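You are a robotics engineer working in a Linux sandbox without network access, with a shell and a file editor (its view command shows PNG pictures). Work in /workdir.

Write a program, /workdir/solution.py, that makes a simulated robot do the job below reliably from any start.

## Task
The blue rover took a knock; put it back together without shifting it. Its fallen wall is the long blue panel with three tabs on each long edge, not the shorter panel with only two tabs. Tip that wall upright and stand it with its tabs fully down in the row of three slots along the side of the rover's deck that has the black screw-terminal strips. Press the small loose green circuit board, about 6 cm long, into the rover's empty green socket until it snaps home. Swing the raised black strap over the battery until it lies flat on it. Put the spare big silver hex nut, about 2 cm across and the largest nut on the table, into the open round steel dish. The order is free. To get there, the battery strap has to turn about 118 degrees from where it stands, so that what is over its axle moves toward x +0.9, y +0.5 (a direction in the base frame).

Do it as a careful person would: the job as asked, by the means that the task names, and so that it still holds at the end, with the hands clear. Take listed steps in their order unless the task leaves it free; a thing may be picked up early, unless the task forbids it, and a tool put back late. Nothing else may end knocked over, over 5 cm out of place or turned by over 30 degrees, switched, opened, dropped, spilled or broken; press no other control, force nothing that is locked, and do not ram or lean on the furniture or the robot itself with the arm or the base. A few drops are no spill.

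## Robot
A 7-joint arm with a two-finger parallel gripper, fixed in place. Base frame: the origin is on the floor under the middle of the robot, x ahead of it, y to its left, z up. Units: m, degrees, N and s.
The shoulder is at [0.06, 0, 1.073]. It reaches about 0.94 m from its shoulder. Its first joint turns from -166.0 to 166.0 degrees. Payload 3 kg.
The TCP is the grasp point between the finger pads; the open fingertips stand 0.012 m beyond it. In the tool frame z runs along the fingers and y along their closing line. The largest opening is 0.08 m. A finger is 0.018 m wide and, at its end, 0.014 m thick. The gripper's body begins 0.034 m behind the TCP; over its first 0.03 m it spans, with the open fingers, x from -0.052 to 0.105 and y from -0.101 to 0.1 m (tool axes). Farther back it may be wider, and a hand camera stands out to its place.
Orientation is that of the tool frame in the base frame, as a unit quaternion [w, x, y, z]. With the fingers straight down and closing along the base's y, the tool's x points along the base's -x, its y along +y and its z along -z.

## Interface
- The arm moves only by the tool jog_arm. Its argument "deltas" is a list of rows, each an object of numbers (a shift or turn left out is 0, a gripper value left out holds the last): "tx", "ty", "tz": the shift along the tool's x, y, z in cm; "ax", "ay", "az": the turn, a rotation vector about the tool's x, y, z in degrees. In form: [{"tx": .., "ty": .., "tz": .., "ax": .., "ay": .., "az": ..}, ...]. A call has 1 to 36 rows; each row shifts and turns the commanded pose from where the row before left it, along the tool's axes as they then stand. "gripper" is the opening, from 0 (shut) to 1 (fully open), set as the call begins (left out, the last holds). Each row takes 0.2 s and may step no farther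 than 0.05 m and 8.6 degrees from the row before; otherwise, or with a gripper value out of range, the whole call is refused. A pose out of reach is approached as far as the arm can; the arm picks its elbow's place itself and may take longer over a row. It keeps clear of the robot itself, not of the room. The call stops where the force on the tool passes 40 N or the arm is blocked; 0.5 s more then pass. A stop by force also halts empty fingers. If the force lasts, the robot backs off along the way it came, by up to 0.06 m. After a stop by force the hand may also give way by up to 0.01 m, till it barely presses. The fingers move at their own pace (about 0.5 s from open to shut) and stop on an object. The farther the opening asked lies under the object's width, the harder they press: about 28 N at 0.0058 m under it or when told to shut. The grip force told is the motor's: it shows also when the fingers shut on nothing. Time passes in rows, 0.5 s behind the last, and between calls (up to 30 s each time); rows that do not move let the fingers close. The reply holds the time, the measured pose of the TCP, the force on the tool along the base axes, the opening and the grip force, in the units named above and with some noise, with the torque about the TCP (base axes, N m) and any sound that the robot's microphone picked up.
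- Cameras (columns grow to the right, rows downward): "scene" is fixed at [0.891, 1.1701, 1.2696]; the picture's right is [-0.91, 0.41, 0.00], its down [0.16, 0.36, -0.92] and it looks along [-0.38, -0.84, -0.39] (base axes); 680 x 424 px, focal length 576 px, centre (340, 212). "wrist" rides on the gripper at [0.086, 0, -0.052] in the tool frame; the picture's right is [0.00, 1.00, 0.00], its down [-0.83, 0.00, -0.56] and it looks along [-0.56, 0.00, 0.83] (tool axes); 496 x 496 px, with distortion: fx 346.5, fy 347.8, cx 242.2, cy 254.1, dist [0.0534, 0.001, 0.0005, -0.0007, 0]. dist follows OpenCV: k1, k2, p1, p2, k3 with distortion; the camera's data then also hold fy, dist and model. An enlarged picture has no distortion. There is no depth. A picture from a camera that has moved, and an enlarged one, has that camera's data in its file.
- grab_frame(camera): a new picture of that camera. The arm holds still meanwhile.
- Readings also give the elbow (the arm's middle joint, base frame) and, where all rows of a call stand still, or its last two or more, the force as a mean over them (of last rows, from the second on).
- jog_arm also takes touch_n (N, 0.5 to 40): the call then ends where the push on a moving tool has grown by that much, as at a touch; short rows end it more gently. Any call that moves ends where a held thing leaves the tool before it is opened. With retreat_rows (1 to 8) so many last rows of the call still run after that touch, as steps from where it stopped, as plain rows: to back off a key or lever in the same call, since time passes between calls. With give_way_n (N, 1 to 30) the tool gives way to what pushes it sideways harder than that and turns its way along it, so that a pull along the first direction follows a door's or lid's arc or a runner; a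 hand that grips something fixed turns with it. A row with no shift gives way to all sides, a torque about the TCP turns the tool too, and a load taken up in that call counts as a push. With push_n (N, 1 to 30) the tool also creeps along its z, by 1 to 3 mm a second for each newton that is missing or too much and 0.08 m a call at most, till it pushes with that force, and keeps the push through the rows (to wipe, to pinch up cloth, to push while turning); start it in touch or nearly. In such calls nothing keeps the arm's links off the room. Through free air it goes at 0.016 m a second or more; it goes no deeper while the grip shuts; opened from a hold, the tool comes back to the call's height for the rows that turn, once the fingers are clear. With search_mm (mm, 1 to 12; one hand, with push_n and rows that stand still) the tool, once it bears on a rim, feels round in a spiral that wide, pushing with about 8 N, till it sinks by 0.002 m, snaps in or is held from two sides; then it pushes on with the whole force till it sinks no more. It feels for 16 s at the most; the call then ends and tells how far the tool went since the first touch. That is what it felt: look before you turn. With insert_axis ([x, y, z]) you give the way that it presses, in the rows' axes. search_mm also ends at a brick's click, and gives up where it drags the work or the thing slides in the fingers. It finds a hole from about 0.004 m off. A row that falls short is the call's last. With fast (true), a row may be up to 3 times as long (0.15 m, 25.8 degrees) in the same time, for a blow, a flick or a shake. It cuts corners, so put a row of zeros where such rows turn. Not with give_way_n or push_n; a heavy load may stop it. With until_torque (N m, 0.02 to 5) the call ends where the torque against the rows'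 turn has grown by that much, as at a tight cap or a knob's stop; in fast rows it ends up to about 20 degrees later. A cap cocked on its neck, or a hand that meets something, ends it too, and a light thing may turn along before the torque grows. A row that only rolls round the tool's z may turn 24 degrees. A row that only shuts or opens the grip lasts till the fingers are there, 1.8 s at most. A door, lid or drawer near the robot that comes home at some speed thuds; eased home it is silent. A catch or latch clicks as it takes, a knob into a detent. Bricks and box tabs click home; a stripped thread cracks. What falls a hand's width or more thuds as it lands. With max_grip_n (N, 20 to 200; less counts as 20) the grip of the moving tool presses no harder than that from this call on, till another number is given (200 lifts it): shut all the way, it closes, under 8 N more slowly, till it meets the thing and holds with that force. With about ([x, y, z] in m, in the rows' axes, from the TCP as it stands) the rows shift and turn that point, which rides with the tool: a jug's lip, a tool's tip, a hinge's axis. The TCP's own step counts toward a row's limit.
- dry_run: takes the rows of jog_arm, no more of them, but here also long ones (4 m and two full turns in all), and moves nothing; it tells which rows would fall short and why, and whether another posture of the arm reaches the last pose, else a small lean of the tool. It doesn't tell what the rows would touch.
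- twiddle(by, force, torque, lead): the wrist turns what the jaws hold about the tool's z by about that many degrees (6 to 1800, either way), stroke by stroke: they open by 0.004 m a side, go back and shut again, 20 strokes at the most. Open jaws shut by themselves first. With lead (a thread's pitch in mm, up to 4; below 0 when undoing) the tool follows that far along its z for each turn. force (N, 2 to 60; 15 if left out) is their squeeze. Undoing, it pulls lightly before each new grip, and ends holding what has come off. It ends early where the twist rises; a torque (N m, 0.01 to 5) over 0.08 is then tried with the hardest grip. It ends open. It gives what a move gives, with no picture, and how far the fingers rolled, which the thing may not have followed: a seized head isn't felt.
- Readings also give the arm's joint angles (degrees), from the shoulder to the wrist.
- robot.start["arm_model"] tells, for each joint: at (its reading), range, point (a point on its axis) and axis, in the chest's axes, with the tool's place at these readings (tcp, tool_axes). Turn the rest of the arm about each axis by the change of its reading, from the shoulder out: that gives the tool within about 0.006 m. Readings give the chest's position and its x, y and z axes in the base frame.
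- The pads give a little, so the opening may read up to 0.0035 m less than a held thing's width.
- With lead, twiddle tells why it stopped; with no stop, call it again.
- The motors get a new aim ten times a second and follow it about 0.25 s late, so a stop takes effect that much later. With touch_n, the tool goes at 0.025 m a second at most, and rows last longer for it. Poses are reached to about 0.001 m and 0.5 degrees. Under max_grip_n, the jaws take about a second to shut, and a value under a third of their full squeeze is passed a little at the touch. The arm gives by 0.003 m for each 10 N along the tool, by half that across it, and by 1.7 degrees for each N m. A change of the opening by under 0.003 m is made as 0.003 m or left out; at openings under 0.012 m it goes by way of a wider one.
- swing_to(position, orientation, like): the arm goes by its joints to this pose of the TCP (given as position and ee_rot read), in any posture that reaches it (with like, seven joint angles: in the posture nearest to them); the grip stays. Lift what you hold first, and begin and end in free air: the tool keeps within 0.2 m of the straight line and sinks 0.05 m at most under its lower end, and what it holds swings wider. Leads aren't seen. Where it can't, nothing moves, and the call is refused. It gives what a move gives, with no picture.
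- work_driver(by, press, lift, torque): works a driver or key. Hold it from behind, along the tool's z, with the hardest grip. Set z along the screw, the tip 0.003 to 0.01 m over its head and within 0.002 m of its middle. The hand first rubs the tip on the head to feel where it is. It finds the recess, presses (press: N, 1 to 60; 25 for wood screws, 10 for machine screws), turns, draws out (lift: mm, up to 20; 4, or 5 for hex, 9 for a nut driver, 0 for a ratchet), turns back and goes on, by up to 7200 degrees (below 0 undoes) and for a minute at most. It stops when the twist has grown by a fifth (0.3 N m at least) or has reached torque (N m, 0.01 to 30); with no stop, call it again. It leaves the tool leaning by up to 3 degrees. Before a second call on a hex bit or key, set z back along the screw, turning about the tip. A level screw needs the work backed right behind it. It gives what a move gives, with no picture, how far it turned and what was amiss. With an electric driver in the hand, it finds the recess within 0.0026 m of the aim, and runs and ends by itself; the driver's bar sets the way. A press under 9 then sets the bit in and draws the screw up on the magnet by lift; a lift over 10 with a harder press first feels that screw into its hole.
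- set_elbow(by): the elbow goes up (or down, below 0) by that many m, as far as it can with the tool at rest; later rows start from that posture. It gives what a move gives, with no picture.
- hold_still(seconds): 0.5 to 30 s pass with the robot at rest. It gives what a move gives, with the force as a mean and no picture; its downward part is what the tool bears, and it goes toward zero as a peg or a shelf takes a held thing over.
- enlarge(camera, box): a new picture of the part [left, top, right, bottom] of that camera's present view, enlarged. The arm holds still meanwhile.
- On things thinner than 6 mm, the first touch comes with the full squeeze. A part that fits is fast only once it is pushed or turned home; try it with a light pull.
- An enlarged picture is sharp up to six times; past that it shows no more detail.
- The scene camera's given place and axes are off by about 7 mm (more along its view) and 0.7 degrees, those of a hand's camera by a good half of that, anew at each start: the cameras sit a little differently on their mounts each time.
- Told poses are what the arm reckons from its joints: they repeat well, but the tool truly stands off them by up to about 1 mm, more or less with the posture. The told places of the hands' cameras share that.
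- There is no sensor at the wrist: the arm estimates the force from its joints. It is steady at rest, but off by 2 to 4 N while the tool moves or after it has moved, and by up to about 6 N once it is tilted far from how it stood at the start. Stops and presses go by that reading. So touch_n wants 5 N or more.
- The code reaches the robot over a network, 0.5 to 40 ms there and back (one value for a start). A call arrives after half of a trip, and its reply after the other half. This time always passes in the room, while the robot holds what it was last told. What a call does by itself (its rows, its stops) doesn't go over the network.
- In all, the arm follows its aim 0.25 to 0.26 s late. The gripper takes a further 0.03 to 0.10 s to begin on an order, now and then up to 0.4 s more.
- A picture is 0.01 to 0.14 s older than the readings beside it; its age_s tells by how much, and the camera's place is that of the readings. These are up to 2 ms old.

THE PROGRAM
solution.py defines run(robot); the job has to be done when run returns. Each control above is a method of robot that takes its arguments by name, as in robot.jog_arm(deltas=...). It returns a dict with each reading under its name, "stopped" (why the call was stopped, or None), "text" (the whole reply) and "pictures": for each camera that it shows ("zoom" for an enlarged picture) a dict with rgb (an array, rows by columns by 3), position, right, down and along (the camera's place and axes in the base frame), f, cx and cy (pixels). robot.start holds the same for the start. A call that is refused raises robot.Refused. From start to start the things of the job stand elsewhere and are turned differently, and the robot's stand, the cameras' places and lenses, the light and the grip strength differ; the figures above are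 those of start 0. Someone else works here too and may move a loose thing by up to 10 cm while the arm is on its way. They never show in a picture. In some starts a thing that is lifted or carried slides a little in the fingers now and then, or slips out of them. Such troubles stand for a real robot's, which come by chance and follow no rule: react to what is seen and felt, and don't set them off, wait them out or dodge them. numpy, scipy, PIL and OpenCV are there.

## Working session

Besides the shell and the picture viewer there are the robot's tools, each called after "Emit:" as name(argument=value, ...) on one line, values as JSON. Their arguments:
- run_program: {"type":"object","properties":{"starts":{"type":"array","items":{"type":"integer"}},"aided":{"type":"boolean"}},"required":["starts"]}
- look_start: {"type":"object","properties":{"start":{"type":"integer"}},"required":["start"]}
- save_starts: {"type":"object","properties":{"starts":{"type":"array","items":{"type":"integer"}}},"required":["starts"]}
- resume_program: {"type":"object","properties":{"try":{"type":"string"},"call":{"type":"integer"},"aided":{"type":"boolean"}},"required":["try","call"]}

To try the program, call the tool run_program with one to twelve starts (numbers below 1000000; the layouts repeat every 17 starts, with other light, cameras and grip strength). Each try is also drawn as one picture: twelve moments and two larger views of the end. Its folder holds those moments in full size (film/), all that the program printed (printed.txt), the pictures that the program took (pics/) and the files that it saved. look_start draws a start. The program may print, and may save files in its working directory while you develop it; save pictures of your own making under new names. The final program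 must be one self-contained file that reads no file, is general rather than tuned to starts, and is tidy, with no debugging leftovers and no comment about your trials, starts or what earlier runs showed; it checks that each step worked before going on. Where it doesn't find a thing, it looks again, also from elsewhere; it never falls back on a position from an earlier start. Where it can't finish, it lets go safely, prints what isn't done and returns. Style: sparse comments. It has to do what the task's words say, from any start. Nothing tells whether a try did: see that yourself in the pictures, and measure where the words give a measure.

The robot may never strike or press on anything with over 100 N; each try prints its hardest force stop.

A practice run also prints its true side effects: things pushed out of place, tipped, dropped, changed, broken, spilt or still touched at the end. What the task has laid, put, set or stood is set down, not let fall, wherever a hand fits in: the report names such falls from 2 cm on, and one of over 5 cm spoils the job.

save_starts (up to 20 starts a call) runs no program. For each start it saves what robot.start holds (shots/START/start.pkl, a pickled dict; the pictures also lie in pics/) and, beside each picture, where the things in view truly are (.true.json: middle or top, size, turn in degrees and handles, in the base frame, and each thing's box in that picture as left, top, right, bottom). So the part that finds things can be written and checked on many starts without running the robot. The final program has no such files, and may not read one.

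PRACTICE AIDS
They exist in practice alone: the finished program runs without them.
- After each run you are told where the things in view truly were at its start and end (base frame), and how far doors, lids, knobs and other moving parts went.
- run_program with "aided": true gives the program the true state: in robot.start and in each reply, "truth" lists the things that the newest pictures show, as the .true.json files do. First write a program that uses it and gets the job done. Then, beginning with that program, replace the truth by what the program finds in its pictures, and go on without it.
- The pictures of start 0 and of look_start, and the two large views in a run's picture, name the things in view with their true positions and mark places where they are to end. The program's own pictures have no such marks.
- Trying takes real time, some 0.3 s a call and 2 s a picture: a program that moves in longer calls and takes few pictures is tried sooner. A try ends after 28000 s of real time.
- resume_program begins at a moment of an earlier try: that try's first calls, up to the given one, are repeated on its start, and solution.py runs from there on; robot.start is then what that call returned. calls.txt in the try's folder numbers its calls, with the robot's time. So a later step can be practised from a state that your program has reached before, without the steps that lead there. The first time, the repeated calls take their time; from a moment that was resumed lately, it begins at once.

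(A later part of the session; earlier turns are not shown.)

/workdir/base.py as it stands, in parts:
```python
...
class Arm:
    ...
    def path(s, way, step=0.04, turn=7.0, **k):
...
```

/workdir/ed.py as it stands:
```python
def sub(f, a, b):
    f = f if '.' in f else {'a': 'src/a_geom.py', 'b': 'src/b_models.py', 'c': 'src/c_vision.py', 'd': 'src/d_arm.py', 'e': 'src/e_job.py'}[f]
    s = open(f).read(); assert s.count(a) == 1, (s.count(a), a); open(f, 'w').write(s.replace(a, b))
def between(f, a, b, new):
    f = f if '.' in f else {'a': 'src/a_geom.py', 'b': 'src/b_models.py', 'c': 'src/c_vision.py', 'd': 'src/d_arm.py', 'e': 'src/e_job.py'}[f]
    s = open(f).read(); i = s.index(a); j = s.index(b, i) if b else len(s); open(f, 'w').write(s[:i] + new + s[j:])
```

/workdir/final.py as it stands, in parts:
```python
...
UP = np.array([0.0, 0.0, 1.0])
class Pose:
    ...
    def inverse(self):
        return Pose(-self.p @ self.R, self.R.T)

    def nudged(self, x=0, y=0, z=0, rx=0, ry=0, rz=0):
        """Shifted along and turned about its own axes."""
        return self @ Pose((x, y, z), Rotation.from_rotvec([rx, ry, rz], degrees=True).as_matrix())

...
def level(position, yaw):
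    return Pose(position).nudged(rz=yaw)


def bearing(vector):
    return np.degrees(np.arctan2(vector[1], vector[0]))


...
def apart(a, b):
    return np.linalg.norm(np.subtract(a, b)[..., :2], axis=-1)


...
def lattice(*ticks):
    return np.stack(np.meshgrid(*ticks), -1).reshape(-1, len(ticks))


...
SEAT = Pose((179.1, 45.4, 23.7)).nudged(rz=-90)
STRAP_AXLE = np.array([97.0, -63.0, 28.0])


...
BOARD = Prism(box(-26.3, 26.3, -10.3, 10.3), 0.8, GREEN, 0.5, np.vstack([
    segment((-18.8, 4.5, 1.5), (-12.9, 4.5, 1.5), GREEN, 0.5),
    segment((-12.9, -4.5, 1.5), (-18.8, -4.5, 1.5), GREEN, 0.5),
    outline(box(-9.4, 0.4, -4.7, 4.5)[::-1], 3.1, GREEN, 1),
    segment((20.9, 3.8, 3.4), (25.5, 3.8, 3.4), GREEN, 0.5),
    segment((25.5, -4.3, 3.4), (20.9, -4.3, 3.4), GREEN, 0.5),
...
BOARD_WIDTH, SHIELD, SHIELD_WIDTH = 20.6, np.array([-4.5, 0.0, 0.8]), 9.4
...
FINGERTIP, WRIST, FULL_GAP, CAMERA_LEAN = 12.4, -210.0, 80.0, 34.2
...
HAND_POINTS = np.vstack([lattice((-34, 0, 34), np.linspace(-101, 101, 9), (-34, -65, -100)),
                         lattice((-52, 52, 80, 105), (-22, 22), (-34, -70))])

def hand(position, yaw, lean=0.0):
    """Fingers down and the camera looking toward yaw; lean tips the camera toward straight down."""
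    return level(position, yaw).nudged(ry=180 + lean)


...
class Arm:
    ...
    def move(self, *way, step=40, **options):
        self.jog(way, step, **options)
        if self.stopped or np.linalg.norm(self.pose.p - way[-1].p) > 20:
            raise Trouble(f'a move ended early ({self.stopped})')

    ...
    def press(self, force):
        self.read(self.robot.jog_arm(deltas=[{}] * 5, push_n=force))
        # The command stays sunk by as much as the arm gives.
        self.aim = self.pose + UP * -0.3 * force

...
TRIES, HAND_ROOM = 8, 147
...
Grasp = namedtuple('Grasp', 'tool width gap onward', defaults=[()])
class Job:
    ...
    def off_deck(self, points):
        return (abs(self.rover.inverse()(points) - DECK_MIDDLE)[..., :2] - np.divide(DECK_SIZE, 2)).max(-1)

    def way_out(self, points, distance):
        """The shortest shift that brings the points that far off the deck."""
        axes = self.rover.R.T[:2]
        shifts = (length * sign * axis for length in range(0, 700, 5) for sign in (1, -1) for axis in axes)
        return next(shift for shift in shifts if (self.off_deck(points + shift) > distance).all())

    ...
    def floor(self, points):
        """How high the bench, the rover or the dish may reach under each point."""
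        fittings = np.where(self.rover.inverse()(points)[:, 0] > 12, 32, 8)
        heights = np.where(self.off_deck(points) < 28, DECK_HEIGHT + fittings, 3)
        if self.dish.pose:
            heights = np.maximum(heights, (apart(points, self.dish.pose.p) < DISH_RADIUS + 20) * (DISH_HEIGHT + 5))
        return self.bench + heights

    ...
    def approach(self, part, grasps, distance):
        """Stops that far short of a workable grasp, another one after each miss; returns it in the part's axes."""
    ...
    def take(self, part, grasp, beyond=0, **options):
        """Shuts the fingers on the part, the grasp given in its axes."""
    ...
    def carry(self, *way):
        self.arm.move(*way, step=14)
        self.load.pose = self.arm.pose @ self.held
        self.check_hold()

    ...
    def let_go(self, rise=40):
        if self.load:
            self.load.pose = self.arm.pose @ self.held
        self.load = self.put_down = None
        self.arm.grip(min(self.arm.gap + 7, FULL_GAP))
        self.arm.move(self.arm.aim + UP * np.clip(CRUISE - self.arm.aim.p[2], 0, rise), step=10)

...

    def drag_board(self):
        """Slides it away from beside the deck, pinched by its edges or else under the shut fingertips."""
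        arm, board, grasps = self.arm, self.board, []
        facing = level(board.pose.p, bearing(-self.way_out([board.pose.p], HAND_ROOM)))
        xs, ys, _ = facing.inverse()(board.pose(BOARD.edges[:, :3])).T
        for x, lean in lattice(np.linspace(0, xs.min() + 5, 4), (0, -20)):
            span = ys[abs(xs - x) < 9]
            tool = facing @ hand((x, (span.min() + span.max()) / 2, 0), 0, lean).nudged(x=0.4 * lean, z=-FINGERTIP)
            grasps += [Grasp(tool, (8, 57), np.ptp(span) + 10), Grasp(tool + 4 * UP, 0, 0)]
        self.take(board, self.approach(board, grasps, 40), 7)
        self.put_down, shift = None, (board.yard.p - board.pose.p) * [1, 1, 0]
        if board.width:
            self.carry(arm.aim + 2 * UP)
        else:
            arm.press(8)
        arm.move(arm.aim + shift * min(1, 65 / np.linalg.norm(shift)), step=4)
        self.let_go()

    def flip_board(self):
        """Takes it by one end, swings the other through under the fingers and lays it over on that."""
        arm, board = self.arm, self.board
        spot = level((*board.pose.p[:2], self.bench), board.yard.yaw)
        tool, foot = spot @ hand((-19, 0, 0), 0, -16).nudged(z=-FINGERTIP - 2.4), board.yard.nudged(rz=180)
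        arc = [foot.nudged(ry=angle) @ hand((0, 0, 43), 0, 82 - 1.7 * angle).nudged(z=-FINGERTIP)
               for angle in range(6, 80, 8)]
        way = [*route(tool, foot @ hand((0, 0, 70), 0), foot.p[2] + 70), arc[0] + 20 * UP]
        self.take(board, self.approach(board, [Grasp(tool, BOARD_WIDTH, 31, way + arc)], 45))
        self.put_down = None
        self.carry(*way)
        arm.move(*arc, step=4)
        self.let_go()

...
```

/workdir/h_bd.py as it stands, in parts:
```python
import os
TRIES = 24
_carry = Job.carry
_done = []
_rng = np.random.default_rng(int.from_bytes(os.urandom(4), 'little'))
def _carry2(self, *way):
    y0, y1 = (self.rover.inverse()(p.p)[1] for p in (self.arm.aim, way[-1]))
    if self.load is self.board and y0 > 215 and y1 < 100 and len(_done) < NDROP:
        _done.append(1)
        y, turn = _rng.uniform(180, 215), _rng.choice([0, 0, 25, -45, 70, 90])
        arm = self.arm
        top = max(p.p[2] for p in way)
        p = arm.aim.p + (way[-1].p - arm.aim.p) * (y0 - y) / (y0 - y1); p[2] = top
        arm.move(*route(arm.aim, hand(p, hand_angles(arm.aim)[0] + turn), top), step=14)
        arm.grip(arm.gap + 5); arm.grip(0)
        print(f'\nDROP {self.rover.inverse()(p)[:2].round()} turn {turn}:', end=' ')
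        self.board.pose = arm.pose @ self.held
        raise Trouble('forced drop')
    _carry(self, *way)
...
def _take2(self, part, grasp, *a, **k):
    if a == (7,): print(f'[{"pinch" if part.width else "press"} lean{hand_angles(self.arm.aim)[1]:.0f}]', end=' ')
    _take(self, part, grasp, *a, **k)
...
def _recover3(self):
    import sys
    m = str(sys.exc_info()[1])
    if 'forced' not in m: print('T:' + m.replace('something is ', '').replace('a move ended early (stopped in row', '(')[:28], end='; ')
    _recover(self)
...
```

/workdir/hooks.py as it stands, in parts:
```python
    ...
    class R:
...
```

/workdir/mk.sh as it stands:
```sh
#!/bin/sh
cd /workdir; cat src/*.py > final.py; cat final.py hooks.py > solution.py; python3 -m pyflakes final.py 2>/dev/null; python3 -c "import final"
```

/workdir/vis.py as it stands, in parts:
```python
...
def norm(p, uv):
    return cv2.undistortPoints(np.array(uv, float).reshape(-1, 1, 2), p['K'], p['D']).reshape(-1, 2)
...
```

View /workdir/v/m.png

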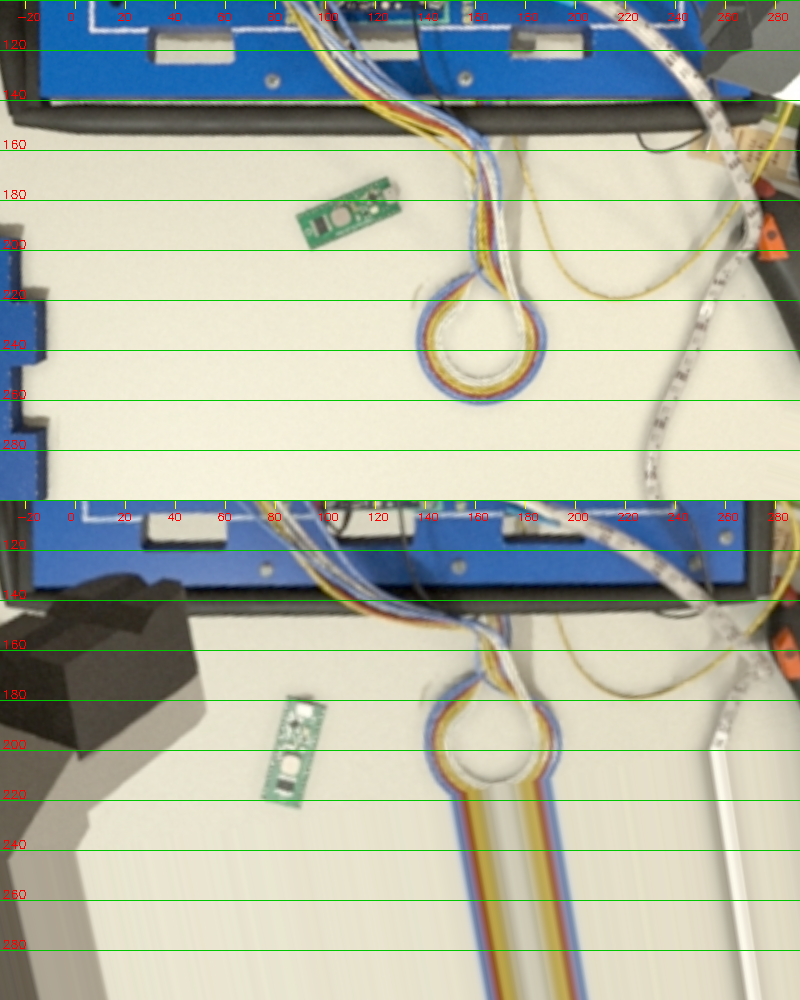

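```bash
cd /workdir; python3 - <<'EOF'
from ed import sub
sub('d', "lattice((-52, 52, 80, 105), (-22, 22), (-34, -70))", "lattice((-52, 52, 80, 105), (-22, 22), (-43, -75))")
sub('e', "self.off_deck(points) < 28,", "self.off_deck(points) < 23,")
sub('e', "lattice(np.linspace(0, xs.min() + 5, 4), (0, -20))", "lattice(np.linspace(0, xs.min() + 5, 4), (0, -14, -27))")
sub('e', """            tool = facing @ hand((x, (span.min() + span.max()) / 2, 0), 0, lean).nudged(x=0.4 * lean, z=-FINGERTIP)
""", """            tool = facing @ hand((x, (span.min() + span.max()) / 2, 0), 0, lean).nudged(8 * np.sign(lean), 0, -FINGERTIP)
""")
sub('h_bd.py', "_rng.uniform(180, 215), _rng.choice([0, 0, 25, -45, 70, 90])", "_rng.uniform(166, 195), _rng.choice([0, 0, 0, 25, -45, 70])")
sub('h_bd.py', "    if 'forced' not in m: print(", "    if 'no way' in m: _done.append(1); _done.append(1); self.board.nw = getattr(self.board, 'nw', 0) + 1; self.board_snapped = self.board.nw > 1\n    if 'forced' not in m: print(")
EOF
./mk.sh; cat final.py hooks.py h_bd.py > solution.py; awk 'length > 120' final.py
```

```text
            tool = facing @ hand((x, (span.min() + span.max()) / 2, 0), 0, lean).nudged(8 * np.sign(lean), 0, -FINGERTIP)
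```

Emit:
run_program(starts=[310,306,303,305,301,302])

```text
start 310: the program ran to its end; ended at 1923 s after 2637 calls; force stops 0; side effects: module tipped; module was dropped, not set down; picture: runs/064_start310/film.png
truly, at the start (base frame, m): slotted wall panel middle [0.269, 0.447, 0.746], turned -60.0 degrees; far deck slots top [0.508, 0.211, 0.812], turned 120.0 degrees; rover chassis middle [0.574, 0.358, 0.805], turned 120.0 degrees; battery strap middle [0.61, 0.198, 0.88], turned to 120.0 degrees (shut -3.0, open 170.0); nut middle [0.403, 0.544, 0.744], turned 135.0 degrees; steel parts dish middle [0.324, 0.622, 0.752], turned 137.0 degrees; motor nut middle [0.573, 0.17, 0.827], turned 120.0 degrees; motor nut middle [0.595, 0.183, 0.827], turned 120.0 degrees; motor nut middle [0.587, 0.143, 0.827], turned 120.0 degrees; rover battery middle [0.636, 0.236, 0.839], turned 120.0 degrees; motor nut middle [0.611, 0.155, 0.827], turned 120.0 degrees; drive wheel middle [0.555, 0.142, 0.778], turned to 0.0 degrees (shut 0.0, open 360.0); timber stand middle [0.63, 0.251, 0.776], turned 120.0 degrees; controller module middle [0.446, 0.474, 0.742], turned 135.0 degrees; motor nut middle [0.708, 0.245, 0.827], turned 120.0 degrees; motor nut middle [0.724, 0.218, 0.827], turned 120.0 degrees
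truly, at the end (base frame, m): slotted wall panel middle [0.269, 0.447, 0.746], turned -60.0 degrees; far deck slots top [0.508, 0.211, 0.812], turned 120.0 degrees; rover chassis middle [0.574, 0.358, 0.805], turned 120.0 degrees; battery strap middle [0.61, 0.198, 0.88], turned to 120.0 degrees (shut -3.0, open 170.0); nut middle [0.324, 0.623, 0.751], turned 135.0 degrees; steel parts dish middle [0.324, 0.622, 0.752], turned 137.0 degrees; battery power lead middle [0.737, 0.089, 0.799]; battery return lead middle [0.746, 0.095, 0.796]; start button middle [0.774, -0.057, 0.788], slid to -0.0 (shut 0.0, open 0.002); charger mode switch middle [0.804, -0.087, 0.789], slid to 0.0 (shut 0.0, open 0.01); balance wire middle [0.701, 0.089, 0.798]; balance wire middle [0.698, 0.088, 0.798]; balance wire middle [0.696, 0.086, 0.799]; main switch middle [0.916, 0.081, 0.774], slid to 0.0 (shut 0.0, open 0.01); balance wire middle [0.693, 0.085, 0.798]; charge current dial middle [0.834, -0.115, 0.793], turned to 0.0 degrees (shut 0.0, open 180.0)
truly, parts that move: battery strap turns from -3 (shut) to 170 (open) degrees: 120 at the start, 120 to 120 on the way, 120 at the end; drive wheel turns from 0 (shut) to 360 (open) degrees: 0 at the start, 0 to 0 on the way, 0 at the end; test button slides from 0 (shut) to 1 (open) mm: -0 at the start, -0 to -0 on the way, -0 at the end; brass wool slides from 0 (shut) to 11 (open) mm: -0 at the start, -0 to -0 on the way, -0 at the end; work lamp switch slides from 0 (shut) to 8 (open) mm: 8 at the start, 8 to 8 on the way, 8 at the end; reverse switch slides from 0 (shut) to 3 (open) mm: 0 at the start, 0 to 0 on the way, 0 at the end; light switch slides from 0 (shut) to 3 (open) mm: 0 at the start, 0 to 0 on the way, 0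 at the end; glue gun trigger slides from 0 (shut) to 8 (open) mm: -0 at the start, -0 to -0 on the way, -0 at the end
lay_(78,259,1 y-75) 
DROP [111. 190.] turn 70: drag(110,191,1 y-5) [pinch lean-27] drag(90,253,1 y-4) [pinch lean-0] lay_(79,288,1 y-3) 
DROP [128. 169.] turn -45: drag(109,172,1 y-89) [pinch lean-27] lay_(92,234,1 y-90) 
DROP [120. 171.] turn 25: T:the board was not found; T:the board was not found; T:the board was not found; T:the board was not found; T:the board was not found; T:the board was not found; T:the board was not found; T:the board was not found; T:the board was not found; T:the board was not found; T:the board was not found; T:the board was not found; T:the board was not found; T:the board was not found; T:the board was not found; T:the board was not found; T:the board was not found; T:the board was not found; 
RESULT the board was not found

start 306: the program ran to its end; ended at 237 s after 313 calls; force stops 0; side effects: module tipped; picture: runs/064_start306/film.png
truly, at the start (base frame, m): slotted wall panel middle [0.269, 0.518, 0.746], turned -60.0 degrees; far deck slots top [0.508, 0.282, 0.812], turned 120.0 degrees; rover chassis middle [0.574, 0.429, 0.805], turned 120.0 degrees; battery strap middle [0.61, 0.269, 0.88], turned to 120.0 degrees (shut -3.0, open 170.0); nut middle [0.403, 0.615, 0.744], turned 135.0 degrees; steel parts dish middle [0.322, 0.7, 0.752], turned -138.0 degrees; work lamp switch middle [0.113, 0.585, 0.774], slid to 0.008 (shut 0.0, open 0.008); work lamp plug middle [-0.002, 0.712, 0.782], turned 135.0 degrees; work lamp cord middle [0.077, 0.701, 0.754]; alcohol pad tin middle [0.184, 0.721, 0.749], turned 135.0 degrees
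truly, at the end (base frame, m): slotted wall panel middle [0.269, 0.518, 0.746], turned -60.0 degrees; far deck slots top [0.508, 0.282, 0.812], turned 120.0 degrees; rover chassis middle [0.574, 0.429, 0.805], turned 120.0 degrees; battery strap middle [0.61, 0.269, 0.88], turned to 120.0 degrees (shut -3.0, open 170.0); nut middle [0.322, 0.701, 0.751], turned 137.0 degrees; steel parts dish middle [0.322, 0.7, 0.752], turned -138.0 degrees; caster nut middle [0.553, 0.397, 0.827], turned 120.0 degrees; caster nut middle [0.601, 0.425, 0.827], turned 120.0 degrees; controller module middle [0.508, 0.484, 0.742], turned -152.0 degrees; rover battery middle [0.636, 0.307, 0.839], turned 120.0 degrees; timber stand middle [0.63, 0.321, 0.776], turned 120.0 degrees; motor nut middle [0.708, 0.316, 0.827], turned 120.0 degrees; motor nut middle [0.732, 0.329, 0.827], turned 120.0 degrees; motor nut middle [0.724, 0.289, 0.827], turned 120.0 degrees; mandrel card middle [0.713, 0.582, 0.742], turned 136.0 degrees; cutting bit card middle [0.735, 0.538, 0.743], turned 136.0 degrees
truly, parts that move: battery strap turns from -3 (shut) to 170 (open) degrees: 120 at the start, 120 to 120 on the way, 120 at the end; work lamp switch slides from 0 (shut) to 8 (open) mm: 8 at the start, 8 to 8 on the way, 8 at the end; drive wheel turns from 0 (shut) to 360 (open) degrees: 0 at the start, 0 to 0 on the way, 0 at the end; test button slides from 0 (shut) to 1 (open) mm: -0 at the start, -0 to -0 on the way, -0 at the end; brass wool slides from 0 (shut) to 11 (open) mm: -0 at the start, -0 to -0 on the way, -0 at the end; glue gun switch slides from 0 (shut) to 8 (open) mm: 0 at the start, 0 to 0 on the way, 0 at the end; glue gun trigger slides from 0 (shut) to 8 (open) mm: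 -0 at the start, -0 to -0 on the way, -0 at the end; reverse switch slides from 0 (shut) to 3 (open) mm: 0 at the start, 0 to 0 on the way, 0 at the end
T:the nut has left its place; lay_(80,259,1 y-75) 
DROP [116. 181.] turn 0: drag(103,175,1 y-3 up) T:there is no way to the board; drag(103,174,1 y-3 up) T:there is no way to the board; 
RESULT None

start 303: the program ran to its end; ended at 946 s after 1398 calls; force stops 0; side effects: module was dropped, not set down; picture: runs/064_start303/film.png
truly, at the start (base frame, m): slotted wall panel middle [0.198, 0.518, 0.746], turned -60.0 degrees; rover chassis middle [0.504, 0.429, 0.805], turned 120.0 degrees; battery strap middle [0.54, 0.269, 0.88], turned to 120.0 degrees (shut -3.0, open 170.0); nut middle [0.332, 0.615, 0.744], turned 135.0 degrees; steel parts dish middle [0.332, 0.728, 0.752], turned 135.0 degrees; balance board middle [0.59, 0.032, 0.744], turned 135.0 degrees; balance board lead middle [0.624, 0.003, 0.746]; balance wire middle [0.622, 0.156, 0.798]; balance wire middle [0.625, 0.157, 0.799]; start button middle [0.704, 0.013, 0.788], slid to -0.0 (shut 0.0, open 0.002); balance wire middle [0.627, 0.158, 0.798]; balance wire middle [0.63, 0.16, 0.798]; charger mode switch middle [0.733, -0.016, 0.789], slid to 0.0 (shut 0.0, open 0.01); battery power lead middle [0.666, 0.16, 0.799]; battery return lead middle [0.675, 0.166, 0.796]; battery charger middle [0.721, -0.035, 0.762], turned 135.0 degrees
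truly, at the end (base frame, m): slotted wall panel middle [0.198, 0.518, 0.746], turned -60.0 degrees; far deck slots top [0.434, 0.289, 0.812], turned 116.0 degrees; rover chassis middle [0.51, 0.431, 0.805], turned 116.0 degrees; battery strap middle [0.535, 0.269, 0.88], turned to 120.3 degrees (shut -3.0, open 170.0); nut middle [0.332, 0.727, 0.751], turned 135.0 degrees; steel parts dish middle [0.332, 0.728, 0.752], turned 135.0 degrees; test button middle [0.511, 0.406, 0.835], slid to -0.0 (shut 0.0, open 0.001); caster nut middle [0.537, 0.425, 0.827], turned 116.0 degrees; caster nut middle [0.487, 0.401, 0.827], turned 116.0 degrees; rover battery middle [0.562, 0.305, 0.839], turned 115.0 degrees; timber stand middle [0.56, 0.321, 0.776], turned 120.0 degrees; controller module middle [0.448, 0.494, 0.742], turned -149.0 degrees; drive wheel middle [0.693, 0.319, 0.778], turned to 0.0 degrees (shut 0.0, open 360.0); zip bag middle [0.706, 0.49, 0.742], its own corners [[0.751, 0.506, 0.74], [0.718, 0.536, 0.74], [0.661, 0.473, 0.74], [0.693, 0.444, 0.74]], 100% lying open; cutting bit card middle [0.664, 0.538, 0.743], turned 136.0 degrees; mandrel card middle [0.642, 0.582, 0.742], turned 136.0 degrees
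truly, parts that move: battery strap turns from -3 (shut) to 170 (open) degrees: 120 at the start, 120 to 120.3 on the way, 120.3 at the end; start button slides from 0 (shut) to 2 (open) mm: -0 at the start, -0 to -0 on the way, -0 at the end; charger mode switch slides from 0 (shut) to 10 (open) mm: 0 at the start, 0 to 0 on the way, 0 at the end; drive wheel turns from 0 (shut) to 360 (open) degrees: 0 at the start, 0 to 0 on the way, 0 at the end; test button slides from 0 (shut) to 1 (open) mm: -0 at the start, -0 to -0 on the way, -0 at the end; brass wool slides from 0 (shut) to 11 (open) mm: -0 at the start, -0 to -0 on the way, -0 at the end; work lamp switch slides from 0 (shut) to 8 (open) mm: 8 at the start, 8 to 8 on the way, 8 at the end; glue gun switch slides from 0 (shut) to 8 (open) mm: 0 at the start, 0 to 0 on the way, 0 at the end
lay_(79,258,1 y-75) T:( 19: the held thing left th; drag(135,200,1 y8 up) [pinch lean-14] T:in the way at the board; drag(135,200,1 y8 up) [press lean-14] drag(136,200,1 y7 up) [pinch lean-14] T:in the way at the board; drag(135,200,1 y7 up) [press lean-14] drag(135,200,1 y7 up) [pinch lean-14] T:in the way at the board; drag(135,201,1 y7 up) [press lean-14] drag(135,199,1 y6 up) [pinch lean-14] T:the board is not in the fing; drag(134,189,1 y-5 up) [press lean-27] drag(129,196,1 y-4 up) [pinch lean-27] drag(97,252,1 y0 up) [pinch lean-0] flip(77,287,1 y0 up) lay_(64,288,2 y1) 
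DROP [117. 177.] turn 0: drag(116,177,1 y1) T:there is no way to the board; drag(116,178,1 y1) T:there is no way to the board; 
RESULT None

start 305: the program ran to its end; ended at 1040 s after 1115 calls; force stops 0; side effects: module was dropped, not set down; picture: runs/064_start305/film.png
truly, at the start (base frame, m): slotted wall panel middle [0.198, 0.518, 0.746], turned -60.0 degrees; far deck slots top [0.438, 0.282, 0.812], turned 120.0 degrees; rover chassis middle [0.504, 0.429, 0.805], turned 120.0 degrees; battery strap middle [0.54, 0.269, 0.88], turned to 120.0 degrees (shut -3.0, open 170.0); nut middle [0.332, 0.615, 0.744], turned 135.0 degrees; steel parts dish middle [0.332, 0.728, 0.752], turned 135.0 degrees; controller module middle [0.375, 0.544, 0.742], turned 135.0 degrees; motor nut middle [0.524, 0.254, 0.827], turned 120.0 degrees; rover battery middle [0.565, 0.307, 0.839], turned 120.0 degrees
truly, at the end (base frame, m): slotted wall panel middle [0.198, 0.518, 0.746], turned -60.0 degrees; rover chassis middle [0.514, 0.433, 0.805], turned 115.0 degrees; battery strap middle [0.535, 0.27, 0.88], turned to 120.5 degrees (shut -3.0, open 170.0); nut middle [0.332, 0.728, 0.751], turned 135.0 degrees; steel parts dish middle [0.332, 0.728, 0.752], turned 135.0 degrees; controller module middle [0.578, 0.409, 0.849], turned 116.0 degrees; reverse switch middle [0.524, 0.393, 0.837], slid to 0.0 (shut 0.0, open 0.003); caster nut middle [0.541, 0.426, 0.827], turned 115.0 degrees; light switch middle [0.521, 0.391, 0.837], slid to 0.0 (shut 0.0, open 0.003); test button middle [0.514, 0.408, 0.835], slid to -0.0 (shut 0.0, open 0.001); caster nut middle [0.49, 0.403, 0.827], turned 115.0 degrees; rover battery middle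 [0.564, 0.305, 0.839], turned 118.0 degrees; timber stand middle [0.56, 0.321, 0.776], turned 120.0 degrees; motor nut middle [0.518, 0.257, 0.827], turned 115.0 degrees; drive wheel middle [0.694, 0.317, 0.778], turned to 0.0 degrees (shut 0.0, open 360.0); motor nut middle [0.495, 0.246, 0.827], turned 115.0 degrees
truly, parts that move: battery strap turns from -3 (shut) to 170 (open) degrees: 120 at the start, 120 to 120.5 on the way, 120.5 at the end; drive wheel turns from 0 (shut) to 360 (open) degrees: 0 at the start, 0 to 0 on the way, 0 at the end; test button slides from 0 (shut) to 1 (open) mm: -0 at the start, -0 to -0 on the way, -0 at the end; brass wool slides from 0 (shut) to 11 (open) mm: -0 at the start, -0 to -0 on the way, -0 at the end; work lamp switch slides from 0 (shut) to 8 (open) mm: 8 at the start, 8 to 8 on the way, 8 at the end; glue gun switch slides from 0 (shut) to 8 (open) mm: 0 at the start, 0 to 0 on the way, 0 at the end; glue gun trigger slides from 0 (shut) to 8 (open) mm: -0 at the start, -0 to -0 on the way, -0 at the end; reverse switch slides from 0 (shut) to 3 (open) mm: 0 at the start, 0 to 0 on the way, 0 at the end
T:( 36: the arm was blocked; t; lay_(79,258,1 y-75) 
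DROP [114. 184.] turn -45: drag(113,182,1 y63 up) [pinch lean-14] T:the board is not in the fing; drag(137,177,1 y93 up) [press lean-27] drag(132,181,1 y87 up) [pinch lean-27] fetc(105,241,1 y87 up) flip(80,289,1 y0 up) lay_(62,289,2 y-0) 
DROP [120. 168.] turn 70: drag(150,182,4 y134) [pinch lean-27] T:in the way at the board; T:the rover was not where it h; drag(137,184,1 y138) [press lean-27] drag(113,230,1 y147) [pinch lean-0] lay_(66,284,1 y142) 
DROP [113. 184.] turn 0: drag(113,183,1 y166) [pinch lean-27] T:the board is not in the fing; drag(131,178,-0 y166) [press lean-27] drag(123,187,1 y164) [pinch lean-27] T:in the way at the board; drag(123,187,1 y164) [press lean-27] drag(94,216,1 y153) [pinch lean-0] lay_(66,276,1 y153) 
RESULT None

start 301: the program ran to its end; ended at 619 s after 528 calls; force stops 1, the hardest at 40 N; side effects: module was dropped, not set down; picture: runs/064_start301/film.png
truly, at the start (base frame, m): slotted wall panel middle [0.198, 0.447, 0.746], turned -60.0 degrees; far deck slots top [0.438, 0.211, 0.812], turned 120.0 degrees; rover chassis middle [0.504, 0.358, 0.805], turned 120.0 degrees; battery strap middle [0.54, 0.198, 0.88], turned to 120.0 degrees (shut -3.0, open 170.0); nut middle [0.332, 0.544, 0.744], turned 135.0 degrees; steel parts dish middle [0.332, 0.658, 0.752], turned 135.0 degrees; motor nut middle [0.503, 0.17, 0.827], turned 120.0 degrees; motor nut middle [0.524, 0.183, 0.827], turned 120.0 degrees; rover battery middle [0.565, 0.236, 0.839], turned 120.0 degrees; motor nut middle [0.517, 0.143, 0.827], turned 120.0 degrees; motor nut middle [0.54, 0.155, 0.827], turned 120.0 degrees; drive wheel middle [0.484, 0.142, 0.778], turned to 0.0 degrees (shut 0.0, open 360.0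); timber stand middle [0.559, 0.251, 0.776], turned 120.0 degrees; motor nut middle [0.637, 0.245, 0.827], turned 120.0 degrees; motor nut middle [0.653, 0.218, 0.827], turned 120.0 degrees; motor nut middle [0.661, 0.258, 0.827], turned 120.0 degrees
truly, at the end (base frame, m): slotted wall panel middle [0.198, 0.447, 0.746], turned -60.0 degrees; far deck slots top [0.437, 0.211, 0.812], turned 120.0 degrees; rover chassis middle [0.504, 0.358, 0.805], turned 120.0 degrees; battery strap middle [0.539, 0.198, 0.88], turned to 120.2 degrees (shut -3.0, open 170.0); nut middle [0.331, 0.657, 0.751], turned 134.0 degrees; steel parts dish middle [0.332, 0.658, 0.752], turned 135.0 degrees; controller module middle [0.57, 0.341, 0.849], turned 120.0 degrees; reverse switch middle [0.517, 0.319, 0.837], slid to 0.0 (shut 0.0, open 0.003); caster nut middle [0.531, 0.354, 0.827], turned 120.0 degrees; light switch middle [0.514, 0.317, 0.837], slid to 0.0 (shut 0.0, open 0.003); test button middle [0.506, 0.333, 0.835], slid to -0.0 (shut 0.0, open 0.001); caster nut middle [0.482, 0.326, 0.827], turned 120.0 degrees; rover battery middle [0.565, 0.236, 0.839], turned 120.0 degrees; motor nut middle [0.661, 0.257, 0.827], turned 120.0 degrees; timber stand middle [0.559, 0.251, 0.776], turned 120.0 degrees; motor nut middle [0.524, 0.183, 0.827], turned 120.0 degrees
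truly, parts that move: battery strap turns from -3 (shut) to 170 (open) degrees: 120 at the start, 120 to 120.2 on the way, 120.2 at the end; drive wheel turns from 0 (shut) to 360 (open) degrees: 0 at the start, 0 to 0 on the way, 0 at the end; test button slides from 0 (shut) to 1 (open) mm: -0 at the start, -0 to -0 on the way, -0 at the end; work lamp switch slides from 0 (shut) to 8 (open) mm: 8 at the start, 8 to 8 on the way, 8 at the end; brass wool slides from 0 (shut) to 11 (open) mm: -0 at the start, -0 to -0 on the way, -0 at the end; reverse switch slides from 0 (shut) to 3 (open) mm: 0 at the start, 0 to 0 on the way, 0 at the end; light switch slides from 0 (shut) to 3 (open) mm: 0 at the start, 0 to 0 on the way, 0 at the end; glue gun trigger slides from 0 (shut) to 8 (open) mm: -0 at the start, -0 to -0 on the way, -0 at the end
lay_(79,259,1 y-75) 
DROP [117. 176.] turn 0: drag(82,242,1 y148) [pinch lean-0] lay_(79,289,1 y147) 
DROP [117. 195.] turn 70: drag(117,195,1 y-143) [pinch lean-0] T:the board is not in the fing; drag(116,176,0 y-133) [press lean-27] drag(103,222,1 y-134) [pinch lean-0] lay_(80,292,1 y-89) 
DROP [120. 192.] turn -45: drag(119,191,1 y-137) [pinch lean-14] T:the board is not in the fing; drag(118,190,1 y-138) [press lean-14] drag(116,196,1 y-138) [pinch lean-0] T:the board is not in the fing; drag(116,196,1 y-138) [press lean-0] drag(99,244,1 y-137) [pinch lean-0] lay_(78,282,1 y-90) 
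RESULT None

start 302: the program ran to its end; ended at 548 s after 644 calls; force stops 0; side effects: module tipped; module was dropped, not set down; picture: runs/064_start302/film.png
truly, at the start (base frame, m): slotted wall panel middle [0.269, 0.518, 0.746], turned -60.0 degrees; far deck slots top [0.508, 0.282, 0.812], turned 120.0 degrees; rover chassis middle [0.574, 0.429, 0.805], turned 120.0 degrees; battery strap middle [0.61, 0.269, 0.88], turned to 120.0 degrees (shut -3.0, open 170.0); nut middle [0.403, 0.615, 0.744], turned 135.0 degrees; steel parts dish middle [0.403, 0.728, 0.752], turned 135.0 degrees; motor nut middle [0.573, 0.241, 0.827], turned 120.0 degrees; motor nut middle [0.595, 0.254, 0.827], turned 120.0 degrees; motor nut middle [0.587, 0.214, 0.827], turned 120.0 degrees; rover battery middle [0.636, 0.307, 0.839], turned 120.0 degrees; motor nut middle [0.611, 0.226, 0.827], turned 120.0 degrees; controller module middle [0.446, 0.544, 0.742], turned 135.0 degrees; drive wheel middle [0.555, 0.212, 0.778], turned to 0.0 degrees (shut 0.0, open 360.0)
truly, at the end (base frame, m): slotted wall panel middle [0.269, 0.518, 0.746], turned -60.0 degrees; far deck slots top [0.508, 0.282, 0.812], turned 120.0 degrees; rover chassis middle [0.574, 0.429, 0.805], turned 120.0 degrees; battery strap middle [0.61, 0.269, 0.88], turned to 120.0 degrees (shut -3.0, open 170.0); nut middle [0.404, 0.727, 0.751], turned 124.0 degrees; steel parts dish middle [0.404, 0.729, 0.752], turned 135.0 degrees; controller module middle [0.502, 0.457, 0.742], turned 8.0 degrees; alcohol pad tin middle [0.184, 0.721, 0.749], turned 135.0 degrees; nail brush middle [0.297, 0.806, 0.757], turned -155.0 degrees; wire offcut middle [0.379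, 0.786, 0.741], turned -116.0 degrees; work lamp cord middle [0.077, 0.701, 0.754]; brass wool middle [0.17, 0.806, 0.76], slid to -0.0 (shut 0.0, open 0.011); brass wool pot middle [0.17, 0.806, 0.752], turned 135.0 degrees; rover battery middle [0.636, 0.307, 0.839], turned 120.0 degrees; work lamp plug middle [-0.002, 0.712, 0.782], turned 135.0 degrees; timber stand middle [0.63, 0.321, 0.776], turned 120.0 degrees
truly, parts that move: battery strap turns from -3 (shut) to 170 (open) degrees: 120 at the start, 120 to 120 on the way, 120 at the end; drive wheel turns from 0 (shut) to 360 (open) degrees: 0 at the start, 0 to 0 on the way, 0 at the end; test button slides from 0 (shut) to 1 (open) mm: -0 at the start, -0 to -0 on the way, -0 at the end; brass wool slides from 0 (shut) to 11 (open) mm: -0 at the start, -0 to -0 on the way, -0 at the end; glue gun switch slides from 0 (shut) to 8 (open) mm: 0 at the start, 0 to 0 on the way, 0 at the end; glue gun trigger slides from 0 (shut) to 8 (open) mm: -0 at the start, -0 to -0 on the way, -0 at the end; reverse switch slides from 0 (shut) to 3 (open) mm: 0 at the start, 0 to 0 on the way, 0 at the end; light switch slides from 0 (shut) to 3 (open) mm: 0 at the start, 0 to 0 on the way, 0 at the end
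lay_(81,258,1 y-75) T:( 18: the held thing left th; drag(108,198,1 y-76) [pinch lean-0] lay_(85,262,1 y-90) 
DROP [118. 184.] turn 25: drag(117,185,1 y-65) [pinch lean-14] T:the board is not in the fing; drag(122,184,1 y-65) [press lean-14] drag(120,189,1 y-65) [pinch lean-0] lay_(87,242,1 y-92) 
DROP [122. 169.] turn 0: drag(92,199,1 y41 up) [pinch lean0] T:the board is not in the fing; drag(84,153,1 y-22 up) T:there is no way to the board; drag(86,154,1 y-22 up) T:there is no way to the board; 
RESULT None
```

```bash
cd /workdir; grep -n -B6 -A3 '!!.*passed' runs/064_start301/trace.txt | cut -c1-260; echo ----; grep -n -B4 -A4 '!!.*blocked' runs/064_start305/trace.txt | cut -c1-260; echo; head -14 runs/064_start305/joints.txt; echo ---; grep -h 'measure_rover\|take \|take(' runs/064_start303/trace.txt | cut -c1-120 | head -30;  echo ---; grep -h 'measure_rover\|take \|take(' runs/064_start305/trace.txt | cut -c1-120 | head -40
```

```text
156-v114 grip (7.00) at [388.  501.7 754.1] j85,-27 F[0.8 0.1 0. ] gap 6.1 
157-v114 seat_board () -> None
158-   fit rover v115 0.88 <[437.32 211.52 825.06] z[0. 0. 1.] yaw30.04>
159-v116 measure_rover <[ 0.15  0.52 -0.23] z[0. 0. 1.] yaw-0.26>
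160-v121 trace_board True <[-198.93  -79.78 -108.05] z[-0.01  0.02  1.  ] yaw-46.80>
161-   fit board v122 0.81 <[400.3  471.66 741.09] z[0. 0. 1.] yaw-106.22>
162:  !! None stopped in row 31: the force on the tool passed its limit at 40 N (the readings are from after the stop); the commanded pose is now the measured one at [399.6 471.9 752.3] j82,-26 F[0.  0.1 1.7] gap 58.5 row 31: the force on the tool pass
163-v122 feel_to True err [ 0.56 -0.48  1.19] [-0.    0.   -0.11] at [399.6 471.9 752.3] j82,-26 F[0.  0.1 1.7] gap 58.5 row 31: the force on the tool pass
164-v122 grip (0) at [399.6 472.  752.3] j82,-26 F[ 0.1 -0.1  1.2] gap 19.4 
165-v122 take (board) -> None
----
39-  unreachable <[ 225.92  556.88 1038.08] z[ 0.53 -0.2  -0.83] yaw-20.83> 0 []
40-  unreachable <[ 227.74  524.07 1038.08] z[ 0.51  0.23 -0.83] yaw24.17> 0 []
41-  unreachable <[ 245.41  505.24 1038.08] z[ 0.29  0.48 -0.83] yaw59.17> 0 ['would fall short: row 2 (row 2: the arm is stretched; short by 0.033 m and 50.0 degrees; another posture of the arm reaches the last pose)']
42-  unreachable <[ 381.46  500.13 1015.11] z[-0.72  0.27 -0.64] yaw159.17> 0 ['would fall short: row 2, 3, 4 (row 2: joint 4 at its end (1 is at the shoulder); short by 0.089 m and 6.0 degrees; another posture of the arm reaches the last pose)']
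43:  !! None stopped in row 36: the arm was blocked; the commanded pose is now the measured one at [ 157.2  588.3 1018. ] j62,38 F[-0.1  0.6  0.2] gap 79.5 row 36: the arm was blocked; the c
44-locate(board) RAISED Trouble('a move ended early (stopped in row 36: the arm was blocked; the commanded pose is now the measured one)')
45-seat_board() RAISED Trouble('a move ended early (stopped in row 36: the arm was blocked; the commanded pose is now the measured one)')
46-v26 grip (80.00) at [ 157.2  588.7 1017.8] j62,38 F[0.5 0.7 0.5] gap 79.5 
47-   fit rover v27 0.89 <[437.48 282.29 824.45] z[0. 0. 1.] yaw30.53>

v0 r482 az52 z1077 rel[-52.   0.] j[ 62 -11  -9 130  -2  61  53] elbow[  79    8 1398]
v0 r651 az30 z1114 rel[-86.  34.] j[ 41  24 -26  85  42  88  65] elbow[ 229  100 1333]
v1 r591 az41 z997 rel[-86.  -0.] j[ 64  13 -24 115   6  54  82] elbow[ 153  113 1364]
v2 r532 az35 z997 rel[-0. -0.] j[ 54   3 -20 127   1  50  -1] elbow[ 135   58 1384]
v3 r597 az39 z994 rel[86. 34.] j[ 64  18 -18 109 -30  65 -62] elbow[ 159  146 1348]
v4 r631 az29 z997 rel[125.  -0.] j[  40   19  -11  105    4   57 -128] elbow[ 206  100 1347]
v5 r555 az35 z1074 rel[169.  34.] j[  44   -9  -10  141  -25   16 -149] elbow[  90   10 1397]
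v6 r538 az70 z1038 rel[169.  34.] j[  64   -8    3  146  -28    9 -146] elbow[  71   35 1398]
v9 r733 az70 z1038 rel[170.  34.] j[  65   22    5  106  -21   20 -152] elbow[ 136  179 1336]
v12 r673 az66 z798 rel[9. 0.] j[ 76  44 -11  97  12  40 -16] elbow[ 141  265 1245]
v13 r776 az70 z789 rel[ 6. -0.] j[ 76  65 -10  58  11  58 -10] elbow[ 154  307 1133]
v14 r734 az70 z1037 rel[169.  34.] j[  62   22    8  105  -24   20 -151] elbow[ 142  177 1334]
v17 r655 az39 z912 rel[-99.   0.] j[ 69  34 -34 102  24  51  84] elbow[ 186  200 1299]
v19 r778 az66 z1038 rel[-87.  34.] j[55 64 10 26 25 95 81] elbow[ 231  270 1137]
---
v12 take (nut) -> None
v18 measure_rover <[ 0.34  0.07 -0.03] z[0. 0. 1.] yaw-0.03>
v29 take (board) -> None
v31 measure_rover <[-0.04  0.48 -0.26] z[0. 0. 1.] yaw-0.09>
take(board, <[ -0.11  -1.08 -13.97] z[-0.03  0.24  0.97] yaw-82.32>, 7) RAISED Trouble('something is in the way at the b
v105 measure_rover <[0.75 3.56 0.22] z[0. 0. 1.] yaw-1.58>
v177 take (board) -> None
v179 measure_rover <[0.63 3.94 0.18] z[0. 0. 1.] yaw-1.68>
take(board, <[ -0.12  -0.93 -13.97] z[-0.03  0.24  0.97] yaw-82.82>, 7) RAISED Trouble('something is in the way at the b
v253 measure_rover <[ 0.61  4.45 -0.13] z[0. 0. 1.] yaw-1.97>
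v325 take (board) -> None
v327 measure_rover <[0.53 4.61 0.14] z[0. 0. 1.] yaw-2.04>
take(board, <[ -0.13  -0.76 -13.97] z[-0.03  0.24  0.97] yaw-83.40>, 7) RAISED Trouble('something is in the way at the b
v401 measure_rover <[1.   7.05 0.05] z[0. 0. 1.] yaw-3.18>
v473 take (board) -> None
v475 measure_rover <[0.65 7.57 0.02] z[0. 0. 1.] yaw-3.33>
take(board, <[ -0.01  -3.34 -13.97] z[-0.03  0.24  0.97] yaw-83.80>, 7) RAISED Trouble('the board is not in the fingers'
v549 measure_rover <[ 0.95  9.   -0.03] z[0. 0. 1.] yaw-4.29>
v621 take (board) -> None
v623 measure_rover <[1.05 8.75 0.08] z[0. 0. 1.] yaw-4.19>
v695 take (board) -> None
v697 measure_rover <[1.1  8.44 0.04] z[0. 0. 1.] yaw-4.21>
v769 take (board) -> None
v771 measure_rover <[0.95 8.77 0.05] z[0. 0. 1.] yaw-4.24>
v843 take (board) -> None
v845 measure_rover <[ 1.01  8.73 -0.13] z[0. 0. 1.] yaw-4.23>
v852 take (board) -> None
v854 measure_rover <[ 1.03  8.67 -0.01] z[0. 0. 1.] yaw-4.30>
v862 measure_rover <[1.08 8.99 0.03] z[0. 0. 1.] yaw-4.25>
---
v12 take (nut) -> None
v18 measure_rover <[ 0.11 -0.23 -0.04] z[0. 0. 1.] yaw-0.06>
v28 measure_rover <[ 0.41 -0.47  0.07] z[0. 0. 1.] yaw0.09>
v35 take (board) -> None
v37 measure_rover <[ 0.15 -0.23 -0.22] z[0. 0. 1.] yaw0.00>
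take(board, <[ 20.2   -0.78 -13.97] z[-0.22  0.11  0.97] yaw-27.04>, 7) RAISED Trouble('the board is not in the fingers'
v111 measure_rover <[ 0.06  0.04 -0.38] z[0. 0. 1.] yaw-0.04>
v183 take (board) -> None
v185 measure_rover <[ 0.31 -0.34 -0.09] z[0. 0. 1.] yaw0.05>
v257 take (board) -> None
v259 measure_rover <[ 0.69  3.42 -0.11] z[0. 0. 1.] yaw-2.03>
v331 take (board) -> None
v333 measure_rover <[ 0.72  3.61 -0.09] z[0. 0. 1.] yaw-2.05>
v405 take (board) -> None
v407 measure_rover <[ 0.57  3.73 -0.36] z[0. 0. 1.] yaw-2.07>
v414 take (board) -> None
v416 measure_rover <[ 0.85  3.34 -0.51] z[0. 0. 1.] yaw-1.99>
take(board, <[ 5.78 -0.83 15.31] z[-0.24  0.34 -0.91] yaw-41.96>, 7) RAISED Trouble('something is in the way at the boar
measure_rover([179.1  45.4  88.7], [179.1  45.4  23.7]) RAISED Trouble('the rover was not where it had been')
v431 measure_rover <[ 0.03 -0.02 -0.18] z[0. 0. 1.] yaw0.01>
v437 take (board) -> None
v439 measure_rover <[-0.07 -0.19 -0.18] z[0. 0. 1.] yaw0.03>
v445 take (board) -> None
v447 measure_rover <[-0.18  0.4  -0.19] z[0. 0. 1.] yaw-0.18>
v454 take (board) -> None
v456 measure_rover <[-0.05 -0.09 -0.14] z[0. 0. 1.] yaw-0.12>
take(board, <[ 1.22 -5.99 14.68] z[-0.11  0.44 -0.89] yaw-75.86>, 7) RAISED Trouble('the board is not in the fingers')
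v464 measure_rover <[ 0.01  1.65 -0.23] z[0. 0. 1.] yaw-0.86>
v470 take (board) -> None
v472 measure_rover <[ 0.11  1.77 -0.42] z[0. 0. 1.] yaw-0.87>
take(board, <[ 0.73 -2.48 14.68] z[-0.13  0.44 -0.89] yaw-73.72>, 7) RAISED Trouble('something is in the way at the boar
v480 measure_rover <[ 1.41  4.15 -0.06] z[0. 0. 1.] yaw-1.99>
v486 take (board) -> None
v488 measure_rover <[ 1.02  4.27 -0.06] z[0. 0. 1.] yaw-2.03>
v494 take (board) -> None
v496 measure_rover <[ 1.23  4.28 -0.08] z[0. 0. 1.] yaw-1.93>
v503 take (board) -> None
```

```bash
cd /workdir; python3 - <<'EOF'
from ed import sub, between
between('e', '    def drag_board(self):', '    def flip_board(self):', '''    def drag_board(self):
        """Slides it away from beside the deck, pinched if the fingers fit round it, else under their shut tips."""
        arm, board, grasps = self.arm, self.board, []
        facing = level(board.pose.p, bearing(-self.way_out([board.pose.p], HAND_ROOM)))
        xs, ys, _ = facing.inverse()(board.pose(BOARD.edges[:, :3])).T
        for x, lean in lattice(np.linspace(0, xs.min() + 5, 4), (0, -27)):
            span = ys[abs(xs - x) < 9]
            tool = facing @ hand((x, span.mean(), 0), 0, lean).nudged(x=8 * np.sign(lean), z=-FINGERTIP)
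            if abs((board.pose.R[:, 0] @ facing.R[:, 0])) > 0.92 and apart(tool.p, self.rover(HANGING_WIRES)) > 48:
                grasps.append(Grasp(tool, (8, BOARD_WIDTH + 3), 37))
            grasps.append(Grasp(tool + 4 * UP, 0, 0))
        grasp = self.approach(board, grasps, 40)
        self.take(board, grasp, 3.5 if board.width else 7)
        self.put_down, shift = None, (board.yard.p - board.pose.p) * [1, 1, 0]
        if board.width:
            self.carry(arm.aim + 2 * UP)
        else:
            arm.press(8)
        arm.move(arm.aim + shift * min(1, 65 / np.linalg.norm(shift)), step=4)
        self.let_go()

''')
sub('e', "abs((board.pose.R[:, 0] @ facing.R[:, 0]))", "abs(board.pose.R[:, 0] @ facing.R[:, 0])")
sub('b', "STRAP_AXLE = np.array([97.0, -63.0, 28.0])\n", "STRAP_AXLE, HANGING_WIRES = np.array([97.0, -63.0, 28.0]), (172, 195, -50)\n")
sub('h_bd.py', "_rng.uniform(166, 195), _rng.choice([0, 0, 0, 25, -45, 70])", "_rng.uniform(181, 204), _rng.choice([0, 0, 0, 0, -45, 70])")
sub('h_bd.py', "if a == (7,):", "if sys._getframe(1).f_code.co_name == 'drag_board':")
sub('h_bd.py', "import os\n", "import os, sys\n")
sub('h_bd.py', "    if 'no way' in m:", "    if 'no way' in m or 'not found' in m:")
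EOF
python3 - <<'EOF'
import sys; sys.path.insert(0,'/workdir')
import os; os.chdir('/workdir'); os.system('./mk.sh')
import final as f, numpy as np
for yaw in (90,80,70,67):
  pose=f.level((0,0,0),yaw); facing=f.level((0,0,0),-90)
  xs,ys,_=facing.inverse()(pose(f.BOARD.edges[:,:3])).T
  for x in np.linspace(0,xs.min()+5,4):
    s=ys[abs(xs-x)<9]; print(yaw, round(x), 'mean',s.mean().round(1),'mid',((s.min()+s.max())/2).round(1),'ptp',np.ptp(s).round(1))
EOF
cat final.py hooks.py h_bd.py > solution.py; awk 'length > 120' final.py
```

```text
90 0 mean 0.0 mid 0.0 ptp 20.6
90 -7 mean 0.0 mid 0.0 ptp 20.6
90 -14 mean 0.0 mid 0.0 ptp 20.6
90 -21 mean 0.0 mid 0.0 ptp 20.6
80 0 mean 0.0 mid 0.0 ptp 23.9
80 -8 mean 1.5 mid 1.3 ptp 24.0
80 -15 mean 2.8 mid 2.7 ptp 24.1
80 -23 mean 3.2 mid 3.4 ptp 22.7
70 0 mean 0.0 mid 0.0 ptp 28.3
70 -8 mean 2.8 mid 2.8 ptp 28.4
70 -15 mean 6.6 mid 5.1 ptp 27.2
70 -23 mean 6.3 mid 6.5 ptp 24.4
67 0 mean 0.0 mid 0.0 ptp 29.9
67 -8 mean 3.3 mid 3.3 ptp 29.9
67 -15 mean 7.3 mid 5.7 ptp 28.1
67 -23 mean 7.2 mid 7.4 ptp 24.7
```

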